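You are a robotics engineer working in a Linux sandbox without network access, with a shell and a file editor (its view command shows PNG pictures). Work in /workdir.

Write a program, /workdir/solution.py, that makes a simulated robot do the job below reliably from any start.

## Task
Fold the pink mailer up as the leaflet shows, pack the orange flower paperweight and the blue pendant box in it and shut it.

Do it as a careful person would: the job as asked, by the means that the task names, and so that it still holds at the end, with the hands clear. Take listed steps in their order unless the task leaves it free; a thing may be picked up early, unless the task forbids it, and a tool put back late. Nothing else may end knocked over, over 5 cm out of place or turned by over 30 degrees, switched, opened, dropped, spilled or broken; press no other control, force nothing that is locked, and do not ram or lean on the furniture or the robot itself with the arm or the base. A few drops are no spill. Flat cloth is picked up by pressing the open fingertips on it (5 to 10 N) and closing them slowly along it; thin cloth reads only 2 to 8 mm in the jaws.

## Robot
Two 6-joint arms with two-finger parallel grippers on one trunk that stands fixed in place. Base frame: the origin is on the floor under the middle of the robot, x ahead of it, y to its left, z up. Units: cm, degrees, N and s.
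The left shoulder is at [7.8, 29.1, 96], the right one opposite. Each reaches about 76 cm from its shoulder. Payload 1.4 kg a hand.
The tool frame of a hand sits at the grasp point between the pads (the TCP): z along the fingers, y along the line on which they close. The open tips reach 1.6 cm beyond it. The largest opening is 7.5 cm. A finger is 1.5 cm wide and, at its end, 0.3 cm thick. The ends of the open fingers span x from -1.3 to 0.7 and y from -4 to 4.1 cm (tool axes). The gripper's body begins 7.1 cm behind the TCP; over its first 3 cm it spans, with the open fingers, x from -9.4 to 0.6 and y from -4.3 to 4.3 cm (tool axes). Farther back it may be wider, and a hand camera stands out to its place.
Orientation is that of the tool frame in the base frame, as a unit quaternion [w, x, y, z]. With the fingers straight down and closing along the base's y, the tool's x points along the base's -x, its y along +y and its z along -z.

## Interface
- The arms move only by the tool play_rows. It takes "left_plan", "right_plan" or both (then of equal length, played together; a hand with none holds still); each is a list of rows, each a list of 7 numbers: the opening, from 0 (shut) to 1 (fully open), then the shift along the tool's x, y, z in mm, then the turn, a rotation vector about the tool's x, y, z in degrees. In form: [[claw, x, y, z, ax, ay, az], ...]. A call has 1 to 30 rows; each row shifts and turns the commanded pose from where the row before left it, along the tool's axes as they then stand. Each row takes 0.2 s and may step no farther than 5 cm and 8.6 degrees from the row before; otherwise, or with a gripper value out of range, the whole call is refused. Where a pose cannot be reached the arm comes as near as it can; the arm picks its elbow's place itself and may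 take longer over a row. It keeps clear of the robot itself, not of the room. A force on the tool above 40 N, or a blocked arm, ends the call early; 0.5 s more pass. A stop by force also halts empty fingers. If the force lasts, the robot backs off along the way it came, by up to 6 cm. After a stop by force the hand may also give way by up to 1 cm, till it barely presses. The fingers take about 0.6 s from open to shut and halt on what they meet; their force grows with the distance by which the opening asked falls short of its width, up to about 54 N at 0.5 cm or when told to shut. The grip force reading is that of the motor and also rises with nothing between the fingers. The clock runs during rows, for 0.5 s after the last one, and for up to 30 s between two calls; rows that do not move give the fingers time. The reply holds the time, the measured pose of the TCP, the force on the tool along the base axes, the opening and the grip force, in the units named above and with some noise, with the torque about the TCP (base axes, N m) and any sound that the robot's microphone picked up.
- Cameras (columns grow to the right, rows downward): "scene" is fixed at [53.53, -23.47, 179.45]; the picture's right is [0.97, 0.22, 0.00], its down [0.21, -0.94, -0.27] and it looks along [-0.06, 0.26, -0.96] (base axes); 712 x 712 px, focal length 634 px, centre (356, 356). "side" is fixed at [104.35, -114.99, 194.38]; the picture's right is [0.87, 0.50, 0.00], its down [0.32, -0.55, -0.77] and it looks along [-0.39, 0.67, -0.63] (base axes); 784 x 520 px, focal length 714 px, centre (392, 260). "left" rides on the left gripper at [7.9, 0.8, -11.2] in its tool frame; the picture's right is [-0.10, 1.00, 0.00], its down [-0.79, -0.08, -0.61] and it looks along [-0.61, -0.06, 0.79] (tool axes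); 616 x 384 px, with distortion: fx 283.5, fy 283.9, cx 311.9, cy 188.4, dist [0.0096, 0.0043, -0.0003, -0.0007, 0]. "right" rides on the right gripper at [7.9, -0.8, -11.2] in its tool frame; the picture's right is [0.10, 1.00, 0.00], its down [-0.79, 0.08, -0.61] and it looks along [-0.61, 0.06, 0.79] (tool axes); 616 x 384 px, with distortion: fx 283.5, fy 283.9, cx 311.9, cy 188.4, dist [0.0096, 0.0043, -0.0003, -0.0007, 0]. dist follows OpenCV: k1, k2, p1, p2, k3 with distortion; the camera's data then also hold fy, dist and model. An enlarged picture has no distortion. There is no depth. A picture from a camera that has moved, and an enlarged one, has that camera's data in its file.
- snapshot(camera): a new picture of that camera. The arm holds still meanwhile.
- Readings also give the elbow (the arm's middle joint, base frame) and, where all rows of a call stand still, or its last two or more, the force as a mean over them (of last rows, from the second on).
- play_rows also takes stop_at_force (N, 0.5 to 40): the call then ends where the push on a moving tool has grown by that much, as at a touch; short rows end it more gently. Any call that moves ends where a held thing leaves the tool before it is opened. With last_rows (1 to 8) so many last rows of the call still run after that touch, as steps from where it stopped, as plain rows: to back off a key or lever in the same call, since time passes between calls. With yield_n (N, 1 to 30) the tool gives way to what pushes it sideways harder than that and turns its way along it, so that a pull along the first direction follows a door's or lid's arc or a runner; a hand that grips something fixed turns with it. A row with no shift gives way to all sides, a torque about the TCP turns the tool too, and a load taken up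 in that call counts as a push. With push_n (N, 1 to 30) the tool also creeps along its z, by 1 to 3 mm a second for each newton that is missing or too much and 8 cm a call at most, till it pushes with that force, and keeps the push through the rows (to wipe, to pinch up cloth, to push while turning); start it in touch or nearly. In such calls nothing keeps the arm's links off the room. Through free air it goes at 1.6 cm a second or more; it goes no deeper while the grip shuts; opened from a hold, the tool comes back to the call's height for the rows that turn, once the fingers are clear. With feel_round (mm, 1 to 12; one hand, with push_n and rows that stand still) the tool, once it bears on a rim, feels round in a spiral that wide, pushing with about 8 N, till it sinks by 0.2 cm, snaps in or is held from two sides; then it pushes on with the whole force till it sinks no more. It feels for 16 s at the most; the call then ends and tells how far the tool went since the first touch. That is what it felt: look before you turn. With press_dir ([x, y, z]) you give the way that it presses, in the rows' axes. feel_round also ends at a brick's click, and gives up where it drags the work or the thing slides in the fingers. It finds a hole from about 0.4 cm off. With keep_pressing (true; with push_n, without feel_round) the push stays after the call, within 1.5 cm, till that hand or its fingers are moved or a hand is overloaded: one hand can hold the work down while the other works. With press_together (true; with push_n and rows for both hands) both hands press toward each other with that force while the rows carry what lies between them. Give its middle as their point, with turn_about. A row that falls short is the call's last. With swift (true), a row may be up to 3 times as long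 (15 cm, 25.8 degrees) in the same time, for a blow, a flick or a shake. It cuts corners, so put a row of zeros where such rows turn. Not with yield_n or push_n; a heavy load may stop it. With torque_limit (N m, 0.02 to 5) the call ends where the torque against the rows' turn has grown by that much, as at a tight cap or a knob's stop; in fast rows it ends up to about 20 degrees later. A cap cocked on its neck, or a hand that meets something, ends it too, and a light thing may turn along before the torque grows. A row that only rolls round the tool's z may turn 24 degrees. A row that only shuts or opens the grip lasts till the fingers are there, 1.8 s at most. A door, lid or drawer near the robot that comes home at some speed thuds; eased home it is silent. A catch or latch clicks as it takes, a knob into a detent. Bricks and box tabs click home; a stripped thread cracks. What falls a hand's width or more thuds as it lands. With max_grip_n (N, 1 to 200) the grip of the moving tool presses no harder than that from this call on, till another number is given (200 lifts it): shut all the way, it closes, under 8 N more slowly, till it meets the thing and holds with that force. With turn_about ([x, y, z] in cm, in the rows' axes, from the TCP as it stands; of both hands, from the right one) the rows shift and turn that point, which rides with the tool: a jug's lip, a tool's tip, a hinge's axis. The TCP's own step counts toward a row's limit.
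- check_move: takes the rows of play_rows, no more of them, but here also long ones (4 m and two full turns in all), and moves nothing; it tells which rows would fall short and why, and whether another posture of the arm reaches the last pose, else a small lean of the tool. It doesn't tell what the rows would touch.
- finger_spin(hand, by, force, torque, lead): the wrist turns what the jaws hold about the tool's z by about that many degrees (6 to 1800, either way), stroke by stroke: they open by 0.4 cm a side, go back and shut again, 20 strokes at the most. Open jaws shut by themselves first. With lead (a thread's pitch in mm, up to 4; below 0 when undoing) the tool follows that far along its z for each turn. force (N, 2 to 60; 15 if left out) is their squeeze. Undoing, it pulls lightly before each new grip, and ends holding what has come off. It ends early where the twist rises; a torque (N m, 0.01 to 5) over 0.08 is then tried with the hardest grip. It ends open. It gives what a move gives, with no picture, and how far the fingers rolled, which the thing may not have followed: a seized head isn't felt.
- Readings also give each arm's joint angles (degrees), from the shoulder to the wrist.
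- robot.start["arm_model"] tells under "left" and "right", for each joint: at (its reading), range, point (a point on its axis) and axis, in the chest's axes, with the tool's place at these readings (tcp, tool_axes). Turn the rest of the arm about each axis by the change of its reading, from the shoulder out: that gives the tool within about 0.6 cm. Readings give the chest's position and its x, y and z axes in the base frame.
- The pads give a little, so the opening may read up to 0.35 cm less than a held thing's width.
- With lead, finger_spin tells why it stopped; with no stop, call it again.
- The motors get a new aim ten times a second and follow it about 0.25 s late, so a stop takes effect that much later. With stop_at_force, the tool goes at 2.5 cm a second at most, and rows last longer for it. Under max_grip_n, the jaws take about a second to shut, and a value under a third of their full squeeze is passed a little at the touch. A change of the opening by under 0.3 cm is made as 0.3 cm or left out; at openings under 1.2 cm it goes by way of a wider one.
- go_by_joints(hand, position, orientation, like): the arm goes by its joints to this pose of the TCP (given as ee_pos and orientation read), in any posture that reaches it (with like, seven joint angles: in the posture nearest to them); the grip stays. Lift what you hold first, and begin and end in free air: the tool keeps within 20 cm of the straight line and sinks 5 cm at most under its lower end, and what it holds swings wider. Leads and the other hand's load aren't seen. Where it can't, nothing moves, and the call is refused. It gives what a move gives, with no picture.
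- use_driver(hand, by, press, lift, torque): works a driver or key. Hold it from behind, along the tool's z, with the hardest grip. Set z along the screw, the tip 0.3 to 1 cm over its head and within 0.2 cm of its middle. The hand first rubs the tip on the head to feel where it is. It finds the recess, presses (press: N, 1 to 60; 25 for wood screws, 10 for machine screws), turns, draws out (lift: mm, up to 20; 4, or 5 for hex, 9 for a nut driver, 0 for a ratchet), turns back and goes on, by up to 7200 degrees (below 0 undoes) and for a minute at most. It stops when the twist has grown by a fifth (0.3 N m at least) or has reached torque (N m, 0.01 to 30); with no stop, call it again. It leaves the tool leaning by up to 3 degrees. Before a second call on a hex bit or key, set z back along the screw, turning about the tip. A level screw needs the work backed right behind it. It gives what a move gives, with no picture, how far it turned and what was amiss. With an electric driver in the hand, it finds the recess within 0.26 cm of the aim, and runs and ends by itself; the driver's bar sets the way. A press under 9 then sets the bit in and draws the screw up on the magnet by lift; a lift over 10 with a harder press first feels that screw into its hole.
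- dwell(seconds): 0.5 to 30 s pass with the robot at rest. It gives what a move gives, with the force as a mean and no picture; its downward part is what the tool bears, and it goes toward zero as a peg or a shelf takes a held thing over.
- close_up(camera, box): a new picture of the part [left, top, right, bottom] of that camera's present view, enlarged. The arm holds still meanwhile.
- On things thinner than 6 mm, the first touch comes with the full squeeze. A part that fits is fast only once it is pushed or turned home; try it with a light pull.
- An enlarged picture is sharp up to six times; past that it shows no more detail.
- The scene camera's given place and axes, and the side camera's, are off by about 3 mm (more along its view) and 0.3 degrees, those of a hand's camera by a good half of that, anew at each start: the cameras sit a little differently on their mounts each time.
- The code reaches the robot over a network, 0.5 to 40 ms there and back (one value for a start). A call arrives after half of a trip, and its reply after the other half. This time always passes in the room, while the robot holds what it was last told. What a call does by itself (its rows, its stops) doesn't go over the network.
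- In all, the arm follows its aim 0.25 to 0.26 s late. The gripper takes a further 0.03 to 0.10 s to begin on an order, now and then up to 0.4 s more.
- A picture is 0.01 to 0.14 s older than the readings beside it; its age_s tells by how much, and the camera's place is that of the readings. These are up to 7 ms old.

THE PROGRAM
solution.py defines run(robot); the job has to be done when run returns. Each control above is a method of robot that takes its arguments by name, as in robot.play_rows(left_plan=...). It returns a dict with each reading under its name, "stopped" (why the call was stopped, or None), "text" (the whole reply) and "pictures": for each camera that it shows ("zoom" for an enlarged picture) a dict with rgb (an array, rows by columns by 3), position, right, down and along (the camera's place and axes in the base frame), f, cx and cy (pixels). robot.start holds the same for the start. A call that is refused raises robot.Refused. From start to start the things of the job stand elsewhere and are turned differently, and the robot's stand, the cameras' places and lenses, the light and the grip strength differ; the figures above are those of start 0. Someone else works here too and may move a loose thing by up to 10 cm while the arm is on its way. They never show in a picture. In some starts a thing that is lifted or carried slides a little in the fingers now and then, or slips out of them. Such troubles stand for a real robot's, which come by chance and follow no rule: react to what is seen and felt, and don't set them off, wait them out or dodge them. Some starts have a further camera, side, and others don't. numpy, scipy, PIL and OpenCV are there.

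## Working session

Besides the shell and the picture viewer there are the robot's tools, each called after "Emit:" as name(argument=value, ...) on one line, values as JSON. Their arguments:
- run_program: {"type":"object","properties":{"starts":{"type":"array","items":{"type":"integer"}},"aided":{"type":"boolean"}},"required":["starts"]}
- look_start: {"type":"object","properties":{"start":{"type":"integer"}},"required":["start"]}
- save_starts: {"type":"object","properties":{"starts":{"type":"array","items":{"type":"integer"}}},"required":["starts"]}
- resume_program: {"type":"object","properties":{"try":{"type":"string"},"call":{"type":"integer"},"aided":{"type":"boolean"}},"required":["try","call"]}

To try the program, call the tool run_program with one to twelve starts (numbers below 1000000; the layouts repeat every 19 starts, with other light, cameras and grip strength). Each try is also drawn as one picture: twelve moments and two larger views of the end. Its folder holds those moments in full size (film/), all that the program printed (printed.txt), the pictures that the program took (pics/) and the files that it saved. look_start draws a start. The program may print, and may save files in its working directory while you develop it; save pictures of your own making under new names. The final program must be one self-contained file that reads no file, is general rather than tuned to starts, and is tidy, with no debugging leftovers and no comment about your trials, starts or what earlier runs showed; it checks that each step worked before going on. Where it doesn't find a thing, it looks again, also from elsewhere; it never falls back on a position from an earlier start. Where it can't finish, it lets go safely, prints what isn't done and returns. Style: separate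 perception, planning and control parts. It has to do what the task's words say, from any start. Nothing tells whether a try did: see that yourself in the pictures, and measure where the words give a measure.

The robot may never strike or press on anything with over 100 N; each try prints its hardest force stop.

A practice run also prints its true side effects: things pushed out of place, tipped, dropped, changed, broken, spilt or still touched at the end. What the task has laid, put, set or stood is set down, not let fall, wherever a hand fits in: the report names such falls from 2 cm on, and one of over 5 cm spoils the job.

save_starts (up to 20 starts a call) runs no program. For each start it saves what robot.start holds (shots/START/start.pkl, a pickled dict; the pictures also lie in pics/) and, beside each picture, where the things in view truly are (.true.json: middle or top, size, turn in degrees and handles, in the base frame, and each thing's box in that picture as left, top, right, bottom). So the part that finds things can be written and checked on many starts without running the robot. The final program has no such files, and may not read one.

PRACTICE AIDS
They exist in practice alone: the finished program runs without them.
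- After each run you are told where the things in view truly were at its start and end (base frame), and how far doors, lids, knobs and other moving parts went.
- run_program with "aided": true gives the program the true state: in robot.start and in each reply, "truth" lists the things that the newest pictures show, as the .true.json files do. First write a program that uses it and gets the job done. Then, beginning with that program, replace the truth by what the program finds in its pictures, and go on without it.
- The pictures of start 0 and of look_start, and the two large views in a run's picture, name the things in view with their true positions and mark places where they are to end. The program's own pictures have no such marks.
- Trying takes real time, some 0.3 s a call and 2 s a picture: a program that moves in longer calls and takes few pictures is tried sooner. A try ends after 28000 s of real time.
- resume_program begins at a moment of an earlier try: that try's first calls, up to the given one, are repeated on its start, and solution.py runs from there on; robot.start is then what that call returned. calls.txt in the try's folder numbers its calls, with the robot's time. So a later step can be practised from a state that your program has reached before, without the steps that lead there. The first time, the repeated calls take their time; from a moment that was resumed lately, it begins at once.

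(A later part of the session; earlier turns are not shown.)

```bash
cd /workdir && ls -la . src tools && wc -l src/*.py && cat b2.sh
```

```text
.:
total 104
drwxr-xr-x  8 agent agent  4096 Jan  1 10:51 .
drwxr-xr-x 22 root  root   4096 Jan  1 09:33 ..
-rwxr-xr-x  1 agent agent   276 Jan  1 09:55 b1.sh
-rwxr-xr-x  1 agent agent   348 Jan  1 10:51 b2.sh
drwxr-xr-x  2 agent agent  4096 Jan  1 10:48 pics
drwxr-xr-x 45 agent agent  4096 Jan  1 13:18 runs
drwxr-xr-x 21 agent agent  4096 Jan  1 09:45 shots
-rw-r--r--  1 agent agent 55218 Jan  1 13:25 solution.py
drwxr-xr-x  2 agent agent  4096 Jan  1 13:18 src
drwxr-xr-x  3 agent agent  4096 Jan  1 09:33 start0
drwxr-xr-x  2 agent agent  4096 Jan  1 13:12 tools

src:
total 196
drwxr-xr-x 2 agent agent  4096 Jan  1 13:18 .
drwxr-xr-x 8 agent agent  4096 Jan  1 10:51 ..
-rw-r--r-- 1 agent agent  6655 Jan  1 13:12 a_geom.py
-rw-r--r-- 1 agent agent  4220 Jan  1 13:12 b_model.py
-rw-r--r-- 1 agent agent  8038 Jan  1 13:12 c_plan.py
-rw-r--r-- 1 agent agent  6402 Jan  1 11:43 d_ctrl.py
-rw-r--r-- 1 agent agent   801 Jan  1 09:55 dev1.py
-rw-r--r-- 1 agent agent  2353 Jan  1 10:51 dev2.py
-rw-r--r-- 1 agent agent  1510 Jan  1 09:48 e1.py
-rw-r--r-- 1 agent agent  2175 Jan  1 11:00 e10.py
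-rw-r--r-- 1 agent agent   870 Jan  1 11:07 e11.py
-rw-r--r-- 1 agent agent  2076 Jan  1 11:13 e12.py
-rw-r--r-- 1 agent agent   691 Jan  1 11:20 e13.py
-rw-r--r-- 1 agent agent  2477 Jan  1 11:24 e14.py
-rw-r--r-- 1 agent agent  1921 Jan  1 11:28 e15.py
-rw-r--r-- 1 agent agent   940 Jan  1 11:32 e16.py
-rw-r--r-- 1 agent agent  1617 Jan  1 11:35 e17.py
-rw-r--r-- 1 agent agent   953 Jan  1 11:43 e18.py
-rw-r--r-- 1 agent agent   946 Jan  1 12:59 e19.py
-rw-r--r-- 1 agent agent  1360 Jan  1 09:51 e2.py
-rw-r--r-- 1 agent agent   903 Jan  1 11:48 e20.py
-rw-r--r-- 1 agent agent  1150 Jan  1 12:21 e21.py
-rw-r--r-- 1 agent agent   435 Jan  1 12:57 e22.py
-rw-r--r-- 1 agent agent   805 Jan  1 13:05 e23.py
-rw-r--r-- 1 agent agent   542 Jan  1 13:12 e24.py
-rw-r--r-- 1 agent agent   328 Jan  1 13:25 e25.py
-rw-r--r-- 1 agent agent  1104 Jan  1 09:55 e3.py
-rw-r--r-- 1 agent agent  1665 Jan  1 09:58 e4.py
-rw-r--r-- 1 agent agent  1513 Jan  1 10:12 e5.py
-rw-r--r-- 1 agent agent   942 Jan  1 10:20 e6.py
-rw-r--r-- 1 agent agent   432 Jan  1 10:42 e7.py
-rw-r--r-- 1 agent agent  1599 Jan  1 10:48 e8.py
-rw-r--r-- 1 agent agent   395 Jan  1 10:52 e9.py
-rw-r--r-- 1 agent agent  7457 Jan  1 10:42 extra1.py
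-rw-r--r-- 1 agent agent  1323 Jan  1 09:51 kin0.py
-rw-r--r-- 1 agent agent  2533 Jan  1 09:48 lib0.py
-rw-r--r-- 1 agent agent  7034 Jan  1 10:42 lib1.py
-rw-r--r-- 1 agent agent 22633 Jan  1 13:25 x_lab.py

tools:
total 48
drwxr-xr-x 2 agent agent 4096 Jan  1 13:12 .
drwxr-xr-x 8 agent agent 4096 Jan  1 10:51 ..
-rw-r--r-- 1 agent agent 1663 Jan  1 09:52 a1.py
-rw-r--r-- 1 agent agent  729 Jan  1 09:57 a2.py
-rw-r--r-- 1 agent agent  564 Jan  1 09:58 a3.py
-rw-r--r-- 1 agent agent  662 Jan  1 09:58 a4.py
-rw-r--r-- 1 agent agent 1193 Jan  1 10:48 b1.py
-rw-r--r-- 1 agent agent  801 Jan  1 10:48 b2.py
-rw-r--r-- 1 agent agent  838 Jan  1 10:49 b3.py
-rw-r--r-- 1 agent agent  619 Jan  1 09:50 mont.py
-rw-r--r-- 1 agent agent 1057 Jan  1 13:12 off.py
-rw-r--r-- 1 agent agent  818 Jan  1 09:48 topdown.py
  161 src/a_geom.py
   89 src/b_model.py
  173 src/c_plan.py
  149 src/d_ctrl.py
   15 src/dev1.py
   44 src/dev2.py
   30 src/e1.py
   23 src/e10.py
    9 src/e11.py
   20 src/e12.py
    9 src/e13.py
   27 src/e14.py
   20 src/e15.py
   10 src/e16.py
   14 src/e17.py
   10 src/e18.py
    8 src/e19.py
   25 src/e2.py
   11 src/e20.py
   11 src/e21.py
    7 src/e22.py
    9 src/e23.py
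    7 src/e24.py
    5 src/e25.py
   18 src/e3.py
   25 src/e4.py
   24 src/e5.py
   16 src/e6.py
    8 src/e7.py
   26 src/e8.py
    6 src/e9.py
  108 src/extra1.py
   26 src/kin0.py
   46 src/lib0.py
  117 src/lib1.py
  284 src/x_lab.py
 1590 total
#!/bin/bash
# b2.sh exp [run mark]
( cat src/a_geom.py src/b_model.py src/c_plan.py src/d_ctrl.py src/dev2.py src/x_lab.py src/$1.py
if [ -n "$2" ]; then echo "STATE='$(base64 -w0 runs/$2/mark_$3.pkl)'"; grep "MARK $3 " runs/$2/printed.txt >&2; else echo STATE=None; fi ) > solution.py
python3 -c "import ast;ast.parse(open('solution.py').read())"
```

```bash
cd /workdir && cat src/a_geom.py src/b_model.py
```

```text
import time

import cv2
import numpy as np
from scipy.spatial import ConvexHull
from scipy.spatial.transform import Rotation

# ============================================================================ geometry

X, Y, Z = np.eye(3)


def unit(v):
    v = np.asarray(v, float)
    return v / np.maximum(np.linalg.norm(v, axis=-1, keepdims=True), 1e-9)


def sin(deg):
    return np.sin(np.radians(deg))


def cos(deg):
    return np.cos(np.radians(deg))


def wrap(deg, period=360):
    return (deg + period / 2) % period - period / 2


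def turn(axis, deg):
    """Rotation matrices about a unit axis; the angle may be an array."""
    k = np.cross(np.eye(3), axis)
    deg = np.asarray(deg, float)[..., None, None]
    return np.eye(3) + sin(deg) * k + (1 - cos(deg)) * (k @ k)


def rot_exp(vec):
    return Rotation.from_rotvec(np.radians(vec)).as_matrix()


def rot_log(R):
    return np.degrees(Rotation.from_matrix(R).as_rotvec())


def apply(R, v):
    return (R @ np.asarray(v, float)[..., None])[..., 0]


def transpose(R):
    return np.swapaxes(R, -1, -2)


# ============================================================================ the arms

SIDE = {"left": 1, "right": -1}
OTHER = {"left": "right", "right": "left"}
JOINT_RANGE = np.array([[-148, 173], [-88, 118], [2, 175], [-88, 88], [2, 178], [-118, 118.0]])
JOINT_FRICTION = np.array([0.3, 1.05, 0.9, 0.7, 0.65, 0.6])  # dead band, degrees
JOINT_STIFFNESS = np.array([80, 80, 80, 10, 10, 10.0])  # N m per radian
UPPER_ARM, FOREARM, WRIST = np.array([0, 0, 26.4]), np.array([-6, 0, 24.5]), 7.4
TIP = np.array([-0.1, 0, 1.6])  # the middle between the fingertips, from the TCP
HAND = np.array([4.4, 0, 16.63]) + TIP  # the same point, from the wrist
FULL_GAP = 7.5
FINGERS_DOWN = np.diag([-1.0, 1, -1])


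def link_frames(hand, q):
    """(origin, axes) of the upper arm, the forearm, the wrist link and the fingertips."""
    side = SIDE[hand]
    q = np.moveaxis(np.asarray(q, float), -1, 0)
    swing = turn(Z, -side * q[0])
    upper, fore, wrist = (swing @ turn(Y, a) for a in np.cumsum(q[1:4], axis=0))
    tool = wrist @ turn(X, -side * (q[4] - 90)) @ turn(Z, -side * q[5])
    shoulder = np.array([6, 30 * side, 96]) + 2 * swing[..., 0]
    elbow = shoulder + upper @ UPPER_ARM
    knuckle = elbow + fore @ FOREARM
    centre = knuckle + WRIST * wrist[..., 2]
    return (shoulder, upper), (elbow, fore), (centre, wrist), (centre + tool @ HAND, tool)


def forward(hand, q):
    return link_frames(hand, q)[3]


def inverse(hand, tip, R):
    """Joint angles for a pose of the fingertips, and the degrees left to the nearest limit."""
    side = SIDE[hand]
    w = np.moveaxis(tip - R @ HAND - [6, 30 * side, 96], -1, 0)
    azimuth = np.degrees(np.arctan2(w[1], w[0]))
    M = turn(Z, -azimuth) @ R
    pitch = np.degrees(np.arctan2(M[..., 0, 2], M[..., 2, 2])) % 360
    yaw = np.degrees(np.arcsin(np.clip(-M[..., 1, 2], -1, 1)))
    M = turn(X, -yaw) @ turn(Y, -pitch) @ M
    roll = np.degrees(np.arctan2(M[..., 1, 0], M[..., 0, 0]))
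    out, up = np.hypot(w[0], w[1]) - 2 - WRIST * sin(pitch), w[2] - WRIST * cos(pitch)
    a, b = np.linalg.norm(UPPER_ARM), np.linalg.norm(FOREARM)
    stretch = (out**2 + up**2 - a * a - b * b) / (2 * a * b)
    bend = np.degrees(np.arccos(np.clip(stretch, -1, 1)))
    lift = np.degrees(np.arctan2(out, up) - np.arctan2(b * sin(bend), a + b * cos(bend)))
    elbow = bend + np.degrees(np.arctan2(-FOREARM[0], FOREARM[2]))
    q = np.stack([-side * azimuth, lift, elbow, pitch - lift - elbow, 90 - side * yaw, -side * roll], -1)
    spare = np.minimum(q - JOINT_RANGE[:, 0], JOINT_RANGE[:, 1] - q).min(-1)
    return q, np.minimum(spare, np.where(stretch < 1, 0.4 * bend - 4, 100 * (1 - stretch) - 4))


def jacobian(hand, q):
    """Shift (cm) and turn (degrees) of the fingertips for a degree of each joint."""
    side = SIDE[hand]
    (shoulder, upper), (elbow, fore), (centre, wrist), (tip, tool) = link_frames(hand, q)
    points = [shoulder - 2 * np.cross(upper[:, 1], Z), shoulder, elbow, elbow + fore @ FOREARM, centre, centre]
    axes = np.array([-side * Z, upper[:, 1], upper[:, 1], upper[:, 1], -side * wrist[:, 0], -side * tool[:, 2]])
    return np.r_[np.radians(np.cross(axes, tip - np.array(points))).T, axes.T]


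def beads(a, b, n):
    return np.linspace(np.array(a, float), np.array(b, float), n)


# Spheres (x, y, z, radius) that fill each link, in its frame.
UPPER_BALLS = beads((0, 0, 8, 4), (0, 0, 26.4, 4.2), 4)
FORE_BALLS = np.r_[beads((-5.5, 0, 3, 3.8), (-6, 0, 20, 3.4), 5), [(-6, -1.2, 24.5, 3.6), (-6, 1.2, 24.5, 3.6)]]
WRIST_BALLS = np.array([(-4, 0, -4.5, 3.3), (-4.5, 0, 0, 3.6), (-7.3, 0, 0, 3.6), (0, 0, 0, 3.5)])
PALM_BALLS = np.array(
    [(-4.3, 0, -12.5, 3.2), (-4.3, 0, -15.5, 3.2)]
    + [(x, y, -9.4, 1.6) for x in (-8, -4.3, -0.5) for y in (-3.5, 0, 3.5)]
    + [(1, 0, -13.7, 1), (3.4, 0, -13.7, 1), (5.8, 0, -13.7, 1), (8.8, 0, -13.7, 2.4)]
)
FINGER_BALLS = np.array(
    [(0, 0.2, -0.4, 0.35), (0.3, 0.25, -1.3, 0.35), (-0.7, 0.25, -1.3, 0.35), (0.2, 0.35, -2.5, 0.45),
     (-1.6, 0.35, -2.5, 0.45), (0.1, 0.55, -4, 0.6), (-1.3, 0.55, -4, 0.6), (-2.6, 0.5, -4, 0.55),
     (-0.2, 0.9, -5.7, 0.9), (-2.2, 0.9, -5.7, 0.9), (-4.2, 0.7, -5.9, 0.8), (-0.5, 1.2, -7.5, 1.2),
     (-3.2, 1.2, -7.5, 1.2), (-5.8, 0.9, -7.6, 0.9), (-8.4, 0.8, -8.2, 0.9)]
)
RADII = np.concatenate([b[:, 3] for b in (UPPER_BALLS, FORE_BALLS, WRIST_BALLS, PALM_BALLS, FINGER_BALLS, FINGER_BALLS)])
FROM_TIP = np.r_[np.full(len(RADII) - 2 * len(FINGER_BALLS), 12.0), -FINGER_BALLS[:, 2], -FINGER_BALLS[:, 2]]


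def arm_balls(hand, q, gap):
    """Centres of the spheres that fill an arm, for any number of postures."""
    upper, fore, wrist, tool = link_frames(hand, q)
    finger = FINGER_BALLS[:, :3] + np.asarray(gap, float)[..., None, None] / 2 * Y
    parts = ((upper, UPPER_BALLS), (fore, FORE_BALLS), (wrist, WRIST_BALLS), (tool, PALM_BALLS),
             (tool, finger), (tool, finger * [1, -1, 1]))
    return np.concatenate([p[..., None, :] + balls[..., :3] @ transpose(R) for (p, R), balls in parts], -2)


class Block:
    """A box-shaped obstacle, given by its corners in a frame."""

    def __init__(self, low, high, origin=(0, 0, 0), axes=np.eye(3)):
        low, high = np.array(low, float), np.array(high, float)
        self.axes, self.half = axes, (high - low) / 2
        self.centre = origin + axes @ (low + high) / 2

    def distance(self, points):
        d = np.abs((points - self.centre) @ self.axes) - self.half
        return np.linalg.norm(np.maximum(d, 0), axis=-1) + np.minimum(d.max(-1), 0)


BEAM = Block((-7.5, -43, 79.8), (16.4, 43, 85.8))
MAST = Block((-7, -5, 85), (3, 5, 160))


# ============================================================================ the mailer

TABLE = 74.0
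CARD = 0.3  # thickness
HALF_DEPTH, EAR_U, WALL_U, TOP_U, INNER_U, WING_U = 5.15, 8.49, 8.83, 14.12, 14.81, 7.7
LID_V, TUCK_V = 10.46, 20.42


def blank_panels():
    """name: (parent, point on the crease, way out from it, outline); u to the right, v to the lid."""

    def both(half):
        return half + [(-u, v) for u, v in half[::-1]]

    ear = [(8.5, 5.5), (12.83, 5.5), (13.22, 5.92), (13.22, 8.67), (10.8, 10.07), (8.5, 10.25)]
    front = both([(0.3, -9.35), (0.78, -9.64), (1.07, -10.37), (8.5, -10.37), (8.5, -5.15)])
    tuck = both([(7.24, 20.42), (7.24, 22.86), (7.07, 23.7), (6.6, 24.42), (5.88, 24.89), (5.04, 25.06)])
    panels = {
        "base": (None, (0, 0), (0, 0), both([(8.83, -5.15), (8.83, 5.15)])),
        "front wall": ("base", (0, -HALF_DEPTH), (0, -1), front),
        "back wall": ("base", (0, HALF_DEPTH), (0, 1), both([(8.5, 5.15), (8.5, 10.46)])),
        "lid": ("back wall", (0, LID_V), (0, 1), both([(7.74, 10.46), (7.74, 20.42)])),
        "tuck flap": ("lid", (0, TUCK_V), (0, 1), tuck),
    }
    for side, s in (("right", 1), ("left", -1)):
        for name, parent, crease, outline in (
            ("front ear", "front wall", EAR_U, [(u, -v) for u, v in ear[::-1]]),
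            ("back ear", "back wall", EAR_U, ear),
            ("outer wall", "base", WALL_U, [(8.83, -5.15), (9.4, -5.28), (14.12, -5.28), (14.12, 5.28), (9.4, 5.28), (8.83, 5.15)]),
            ("wall top", side + " outer wall", TOP_U, [(14.12, -4.9), (14.81, -4.87), (14.81, 4.87), (14.12, 4.9)]),
            ("inner wall", side + " wall top", INNER_U, [(14.81, -4.87), (19.88, -4.56), (19.88, 4.56), (14.81, 4.87)]),
            ("lid wing", "lid", WING_U, [(7.74, 10.7), (8.5, 10.85), (9.15, 11.2), (9.85, 11.8), (10.6, 12.6), (12.08, 14.96), (12.08, 18.2), (7.74, 19.75)]),
        ):
            panels[f"{side} {name}"] = (parent, (s * crease, 0), (s, 0), [(s * u, v) for u, v in outline[::s]])
    flat = lambda points: np.pad(np.array(points, float), [(0, 0)] * (np.ndim(points) - 1) + [(0, 1)])
    return {name: (parent, flat(at), flat(way), flat(outline)) for name, (parent, at, way, outline) in panels.items()}


PANELS = blank_panels()
PANEL_SIDES = {name: ConvexHull(panel[3][:, :2]).equations for name, panel in PANELS.items()}


class Mailer:
    """Where the mailer lies and how far each crease is folded."""

    def __init__(self, xy, yaw, folds=()):
        self.origin, self.yaw = np.array([xy[0], xy[1], TABLE]), yaw
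        self.axes = turn(Z, yaw)
        self.folds = {name: 0.0 for name in PANELS}
        self.folds.update(folds)

    def folded(self, changes):
        return Mailer(self.origin, self.yaw, {**self.folds, **changes})

    def at(self, u, v, height=0.0):
        return self.origin + self.axes @ [u, v, height]

    def way(self, u, v, up=0.0):
        return self.axes @ [u, v, up]

    def frames(self):
        """For each panel the (origin, axes) that take a point of the flat blank to its place."""
        frames = {"base": (self.origin + CARD / 2 * Z, self.axes)}
        for name, (parent, crease, way, _) in PANELS.items():
            if parent:
                origin, axes = frames[parent]
                fold = turn(np.cross(way, Z), self.folds[name])
                frames[name] = (origin + axes @ (crease - fold @ crease), axes @ fold)
        return frames

    def on(self, panel, u, v, inward=0.0):
        """The place of a panel's point, which is given as on the flat blank."""
        origin, axes = self.frames()[panel]
        return origin + axes @ [u, v, inward]

    def facing(self, panel):
        """The way that a panel's inner face looks."""
        return self.frames()[panel][1][:, 2]

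    def distances(self, points):
        """For each panel, how far points are from it."""
        distances = {}
        for name, (origin, axes) in self.frames().items():
            local = (points - origin) @ axes
            beside = (local[..., :2] @ PANEL_SIDES[name][:, :2].T + PANEL_SIDES[name][:, 2]).max(-1)
            distances[name] = np.hypot(np.maximum(beside, 0), local[..., 2]) - CARD / 2
        return distances
```

```bash
cd /workdir && cat src/c_plan.py src/d_ctrl.py src/dev2.py
```

```text
# ============================================================================ planning

REST = np.array([0, -12, 82, 80, 90, 0.0])  # joint angles of an arm that is out of the way
NO_LOAD = np.zeros(6)


class Stuck(Exception):
    """A step can't be planned or didn't work."""


def hand_attitudes():
    leans = [np.eye(3)]
    for tilt in range(8, 73, 8):
        count = 4 * max(2, round(tilt / 8 + 0.6))
        leans += [turn(np.array([cos(a), sin(a), 0]), tilt) for a in np.arange(count) * 360 / count]
    return np.array([lean @ turn(Z, roll) @ FINGERS_DOWN for lean in leans for roll in range(0, 360, 30)])


ATTITUDES = hand_attitudes()


def tip_reach(R, way, gap=0.0):
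    """How far the fingertips' ends stand out from their middle along a way."""
    along = np.abs(way @ R)
    return 0.55 * along[..., 0] + (0.22 + gap / 2) * along[..., 1]


class Scene:
    """What the arms have to keep clear of."""

    def __init__(self, mailer, things):
        self.mailer, self.things = mailer, things

    def clearance(self, balls, mailer=None, touching=(), other=None):
        """Spare room of arm postures, in cm beyond what is needed."""
        room = np.minimum(BEAM.distance(balls), MAST.distance(balls)) - RADII - 2
        room[..., :2] = 9
        near_tip = np.minimum(0.12 * FROM_TIP, 1)
        for name, block in self.things.items():
            gaps = block.distance(balls) - RADII - near_tip
            room = np.minimum(room, np.where(FROM_TIP < 8, 9, gaps) if name in touching else gaps)
        gaps = balls[..., 2] - TABLE
        for name, distance in (mailer or self.mailer).distances(balls).items():
            gaps = np.minimum(gaps, np.where(FROM_TIP < 7, 9, distance) if name in touching else distance)
        gaps = (gaps - RADII) / np.maximum(near_tip, 0.3) - 0.6
        room = np.minimum(room, np.where(FROM_TIP < (2 if touching else 0), 9, gaps)).min(-1)
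        return room if other is None else np.minimum(room, arm_clearance(balls, other))


def arm_clearance(balls, other):
    """Spare room between postures of one arm and one or more of the other."""
    other = other.reshape(-1, 3)
    radii = np.resize(RADII, len(other))
    squares = (balls**2).sum(-1)[..., None] + (other**2).sum(-1) - 2 * balls @ other.T
    return ((np.sqrt(np.maximum(squares, 0)) - radii).min(-1) - RADII).min(-1) - 1.3


def tightness(room):
    return np.where(room < 0, 40 - 20 * room, 0) + 1.5 * np.maximum(2 - room, 0) ** 2


class Station:
    """A place that the fingertips have to pass, with what is asked of the hand there.

    place and liking are functions of the hand's attitudes; liking is a cost, about 1 for a fair one.
    """

    def __init__(self, place, liking, gap=0.0, mailer=None, touching=(), load=NO_LOAD, steady=1.0, turned=np.eye(3), attitudes=None):
        self.place = place if callable(place) else lambda R: np.broadcast_to(place, R.shape[:-1])
        self.liking, self.gap, self.mailer, self.touching, self.steady = liking, gap, mailer, touching, steady
        self.load, self.turned, self.attitudes = np.r_[load, 0, 0, 0][:6], turned, attitudes


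class Course:
    """The attitudes in which one hand can pass a row of stations."""

    def __init__(self, scene, hand, stations, attitudes=None, keep=420):
        self.hand, self.stations, self.options = hand, stations, []
        usual = scene.mailer.axes @ ATTITUDES if attitudes is None else attitudes
        for station in stations:
            attitudes = usual if station.attitudes is None else station.attitudes
            R = station.turned @ attitudes
            tips = station.place(R)
            q, spare = inverse(hand, tips, R)
            cost = station.liking(R) + tightness((spare - 7) / 5)
            best = np.argsort(cost)[:keep]
            best = best[cost[best] <= max(35, cost.min())]
            balls = arm_balls(hand, q[best], station.gap)
            cost = cost[best] + tightness(scene.clearance(balls, station.mailer, station.touching))
            self.options.append((cost, q[best], tips[best], attitudes[best], balls))

    def best(self, other=None, start=None):
        """(cost, poses, spheres) of the best way through, past the other arm's spheres."""
        total, trail, before = None, [], None
        for station, (cost, q, _, R, balls) in zip(self.stations, self.options):
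            if other is not None:
                cost = cost + tightness(arm_clearance(balls, other))
            if total is None:
                total = cost if start is None else cost + np.abs(q - start).max(1) / 120
            else:
                swing = np.degrees(np.arccos(np.clip((np.einsum("aij,bij->ab", R, before[1]) - 1) / 2, -1, 1)))
                jump = np.abs(q[:, None] - before[0]).max(-1)
                step = total + station.steady * (swing / 25 + (swing / 22) ** 2) + 50 * (jump > 70)
                trail.append(step.argmin(1))
                total = cost + step.min(1)
            before = q, R
        picks = [total.argmin()]
        for back in trail[::-1]:
            picks.insert(0, back[picks[0]])
        chosen = [[part[k] for part in option] for option, k in zip(self.options, picks)]
        poses = [Pose(c[2], s.turned @ c[3], s.gap, s.load) for c, s in zip(chosen, self.stations)]
        return total.min(), poses, np.array([c[4] for c in chosen])


class Pose:
    """An aim for one hand: fingertips, attitude, opening and the push (N, N cm) to exert."""

    def __init__(self, tip, R, gap, load=NO_LOAD):
        self.tip, self.R, self.gap, self.load = np.array(tip, float), R, gap, np.r_[load, 0, 0, 0][:6]

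    def but(self, shift=0.0, gap=None, load=None):
        return Pose(self.tip + shift, self.R, self.gap if gap is None else gap, self.load if load is None else load)


def plan_transit(scene, hand, start, goal, gap, other):
    """Joint angles that lead an arm from one posture to another through free air."""
    nodes = [start, goal, REST]
    for end in (start, goal):
        tip, R = forward(hand, end)
        home = unit((forward(hand, REST)[0] - tip) * [1, 1, 0])
        for shift in (4 * Z, 10 * Z, 18 * Z, -6 * R[:, 2], 6 * home + 3 * Z, 10 * home + 12 * Z, 5 * X + 6 * Z):
            nodes.append(inverse(hand, tip + shift, R)[0])
    chance = np.random.default_rng(0)
    mix = chance.dirichlet([1, 1, 0.7], 90) @ np.array(nodes[:3])
    nodes = np.r_[nodes, mix + chance.normal(0, [12, 14, 14, 18, 18, 25], mix.shape)]
    room = lambda q: scene.clearance(arm_balls(hand, q, gap), other=other)
    spare = room(nodes)
    usable = (spare > 1) & (nodes > JOINT_RANGE[:, 0] + 6).all(1) & (nodes < JOINT_RANGE[:, 1] - 6).all(1) & (nodes[:, 2] > 30)
    usable[:2] = True
    nodes, spare = nodes[usable], spare[usable]
    length = (np.abs(nodes[:, None] - nodes) * [1.5, 1.5, 1.5, 1, 1, 0.8]).max(-1) + 8
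    checked = set()
    for _ in range(250):
        route = shortest_route(length)
        if route is None:
            break
        for a, b in zip(route, route[1:]):
            if (a, b) not in checked:
                checked.add((a, b))
                share = np.linspace(0, 1, int(length[a, b] / 3) + 2)
                ramp = share * length[a, b] / 15
                need = np.minimum(np.minimum(spare[a] - 0.2 + ramp, spare[b] - 0.2 + ramp[::-1]), 1)
                if (room(nodes[a] + share[:, None] * (nodes[b] - nodes[a])) < need).any():
                    length[a, b] = length[b, a] = np.inf
                    break
        else:
            return nodes[route[1:]]
    raise Stuck(f"no free way for the {hand} arm")


def shortest_route(length):
    """The shortest way from node 0 to node 1 of a graph, or None."""
    total, back = length[0].copy(), np.zeros(len(length), int)
    for _ in range(5):
        step = total[:, None] + length
        better = step.min(0) < total
        back, total = np.where(better, step.argmin(0), back), np.minimum(total, step.min(0))
    route = [1]
    while route[0]:
        route.insert(0, back[route[0]])
    return route if np.isfinite(total[1]) else None


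# ============================================================================ control


class Arm:
    """Turns aims into rows, making up for the joints' offsets, friction and give."""

    def __init__(self, hand, reading):
        self.hand, self.offset, self.rub = hand, np.zeros(6), np.zeros(6)
        self.read(reading)
        self.restart(self.gap)

    def read(self, reading):
        R = Rotation.from_quat(np.roll(reading[self.hand + "_orientation"], -1)).as_matrix()
        self.read_pose = reading[self.hand + "_ee_pos"] + R @ TIP, R
        self.read_joints = inverse(self.hand, *self.read_pose)[0]
        self.gap = reading[self.hand + "_finger_gap"]
        self.grip = reading[self.hand + "_gripper_force"]
        self.force = np.array(reading[self.hand + "_ft_force"])

    def restart(self, gap):
        """The command has become the measured pose."""
        self.command = self.read_pose
        self.aim = Pose(*self.pose, gap)

    @property
    def joints(self):
        return self.read_joints + self.offset

    @property
    def pose(self):
        return forward(self.hand, self.joints)

    @property
    def tip(self):
        return self.pose[0]

    @property
    def aim_joints(self):
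        return inverse(self.hand, self.aim.tip, self.aim.R)[0]

    def balls(self):
        return arm_balls(self.hand, self.aim_joints, self.aim.gap)

    def rows_to_joints(self, q, gap):
        tip, R = forward(self.hand, q)
        rows = []
        while True:
            now, axes = self.command
            shift = axes.T @ ((tip - R @ TIP) - (now - axes @ TIP))
            twist = rot_log(axes.T @ R)
            share = 1 / max(np.linalg.norm(shift) / 4.95, np.linalg.norm(twist) / 8.5, 1)
            turned = axes @ rot_exp(twist * share)
            self.command = now - axes @ TIP + axes @ shift * share + turned @ TIP, turned
            rows.append([float(x) for x in (np.clip(gap / FULL_GAP, 0, 1), *shift * share * 10, *twist * share)])
            if share == 1:
                return rows

    def deflection(self, pose):
        """Joint angles of a pose, and by how much its load bends the joints."""
        q = inverse(self.hand, pose.tip, pose.R)[0]
        torque = jacobian(self.hand, q).T @ np.r_[np.degrees(pose.load[:3]), pose.load[3:]] / 100
        return q, np.degrees(torque / JOINT_STIFFNESS)

    def rows_to(self, pose):
        (q, bend), (q_before, bend_before) = self.deflection(pose), self.deflection(self.aim)
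        self.rub = np.clip(self.rub + (q - q_before + 0.3 * (bend - bend_before)) / 0.12, -1, 1)
        self.aim = pose
        return self.rows_to_joints(q - self.offset + JOINT_FRICTION * self.rub + bend, pose.gap)

    def rows_along(self, poses, step=3.0, swing=6.0):
        rows = []
        for pose in poses:
            a = self.aim
            twist = rot_log(a.R.T @ pose.R)
            count = max(np.linalg.norm(pose.tip - a.tip) / step, np.linalg.norm(twist) / swing, np.linalg.norm((pose.load - a.load)[:3]) / 4, 1)
            for t in np.linspace(0, 1, int(np.ceil(count - 1e-6)) + 1)[1:]:
                rows += self.rows_to(Pose(a.tip + t * (pose.tip - a.tip), a.R @ rot_exp(t * twist), pose.gap, a.load + t * (pose.load - a.load)))
        return rows

    def rows_through(self, postures, gap):
        rows = []
        for q in postures:
            start = self.aim_joints
            tips, R = forward(self.hand, np.linspace(start, q, 9))
            travel = np.linalg.norm(np.diff(tips, axis=0), axis=1).max() / 4.2
            swing = np.linalg.norm(rot_log(transpose(R[:-1]) @ R[1:]), axis=1).max() / 7.6
            for between in np.linspace(start, q, int(8 * max(travel, swing)) + 2)[1:]:
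                rows += self.rows_to(Pose(*forward(self.hand, between), gap))
        return rows

    def rows_to_trim(self):
        """A nudge that takes each joint the last bit through its friction."""
        error = self.aim_joints - self.joints
        command, way = inverse(self.hand, *self.command)[0], np.sign(error)
        held = np.maximum((command - self.read_joints) * way, 0.7 * JOINT_FRICTION)
        off = np.abs(error) > [0.08, 0.1, 0.1, 0.2, 0.2, 0.5]
        self.rub = np.where(off, way, self.rub)
        return self.rows_to_joints(np.where(off, self.read_joints + error + way * held, command), self.aim.gap)


class Body:
    """Both arms, and the calls that move them."""

    def __init__(self, robot):
        self.robot, self.reading = robot, robot.start
        self.arms = {hand: Arm(hand, robot.start) for hand in SIDE}

    def note(self, reading):
        self.reading = reading
        for arm in self.arms.values():
            if arm.hand + "_ee_pos" in reading:
                arm.read(reading)
        return reading

    def play(self, plans, **options):
        """Plays rows; tells whether they ran to their end."""
        count = max(map(len, plans.values()))
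        plans = {hand: rows + [[rows[-1][0], 0, 0, 0, 0, 0, 0]] * (count - len(rows)) for hand, rows in plans.items()}
        for first in range(0, count, 30):
            reply = self.note(self.robot.play_rows(**{hand + "_plan": rows[first:first + 30] for hand, rows in plans.items()}, **options))
            if reply["stopped"] or "out of reach" in reply["text"]:
                for hand in plans:
                    self.arms[hand].restart(self.arms[hand].aim.gap)
                return False
        return True

    def move(self, hand, poses, step=3.0, swing=6.0, **options):
        return self.play({hand: self.arms[hand].rows_along(poses, step, swing)}, **options)

    def trim(self, hand, tolerance=0.12, tries=2):
        arm = self.arms[hand]
        for _ in range(tries):
            if np.linalg.norm(arm.tip - arm.aim.tip) > tolerance:
                self.play({hand: arm.rows_to_trim()})

    def travel(self, scene, hand, pose):
        """Takes a hand through free air to a pose."""
        arm = self.arms[hand]
        goal = inverse(hand, pose.tip, pose.R)[0]
        way = plan_transit(scene, hand, arm.aim_joints, goal, max(pose.gap, min(arm.gap, 3)), self.arms[OTHER[hand]].balls())
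        return self.play({hand: arm.rows_through(way, pose.gap)})

    def rest(self, scene, hand):
        return self.travel(scene, hand, Pose(*forward(hand, REST), self.arms[hand].aim.gap))

    def wait(self, seconds):
        self.note(self.robot.dwell(seconds=seconds))

import base64, zlib, pickle, sys, io
np.set_printoptions(precision=2,suppress=True,linewidth=200)
class Counted:
    def __init__(s,robot,n=0,T=None): s.robot=robot; s.n=n; s.start=robot.start; s.Refused=robot.Refused; s.T=T or {}; s.take(robot.start); s.t=0
    def take(s,r):
        for t in r.get('truth',[]): s.T[t['name'].replace('pink mailer ','')]=t
        s.t=r.get('time_s',0)
    def __getattr__(s,name):
        def call(**kw):
            s.n+=1; r=getattr(s.robot,name)(**kw); s.take(r)
            if name in('play_rows','dwell','go_by_joints'):
                ex=[l[:200] for l in r['text'].split('\n') if not l.startswith(('left_','right_','chest','time_s','left joints','right joints','stops so far'))]
                if ex: print('TEXT',s.n,ex)
            return r
        return call
class Pk(pickle.Pickler):
    def persistent_id(s,o): return 'robot' if isinstance(o,Counted) else None
    def reducer_override(s,o):
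        if isinstance(o,np.ndarray) and o.size>30000: return np.zeros,(o.shape,o.dtype)
        if type(o).__name__ in globals() and type(o) is globals()[type(o).__name__] and hasattr(o,'__dict__') and type(o).__module__==Pk.__module__: return getattr,(Ref(type(o).__name__),'obj'),o.__dict__
        return NotImplemented
class Ref:
    def __init__(s,n): s.n=n
def _dump(o):
    class P(Pk):
        def persistent_id(s,o): return 'robot' if isinstance(o,Counted) else ('new',o.n) if isinstance(o,Ref) else None
    f=io.BytesIO(); P(f).dump(o); return f.getvalue()
def _load(data,robot):
    class H: pass
    class U(pickle.Unpickler):
        def persistent_load(s,k):
            if k=='robot': return robot
            h=H(); h.obj=object.__new__(globals()[k[1]]); return h
    return U(io.BytesIO(data)).load()
def mark(job,name):
    r=job.body.robot; job.body.reading=None
    open(f'mark_{name}.pkl','wb').write(zlib.compress(pickle.dumps((r.n,r.T,_dump(job))))); print('MARK',name,'call',r.n,'t',r.t)
def restore(robot):
    n,T,d=pickle.loads(zlib.decompress(base64.b64decode(STATE))); return _load(d,Counted(robot,n,T))
def true_mailer(r):
    m=r.T['pink mailer']; return Mailer(m['centre'],m['yaw'],{k:t['now'] for k,t in r.T.items() if 'now' in t})
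SHORT=lambda k:''.join(w[0].upper() for w in k.split())
def short(f): return ' '.join(f'{SHORT(k)}={v:.0f}' for k,v in f.items() if abs(v)>.9)
```

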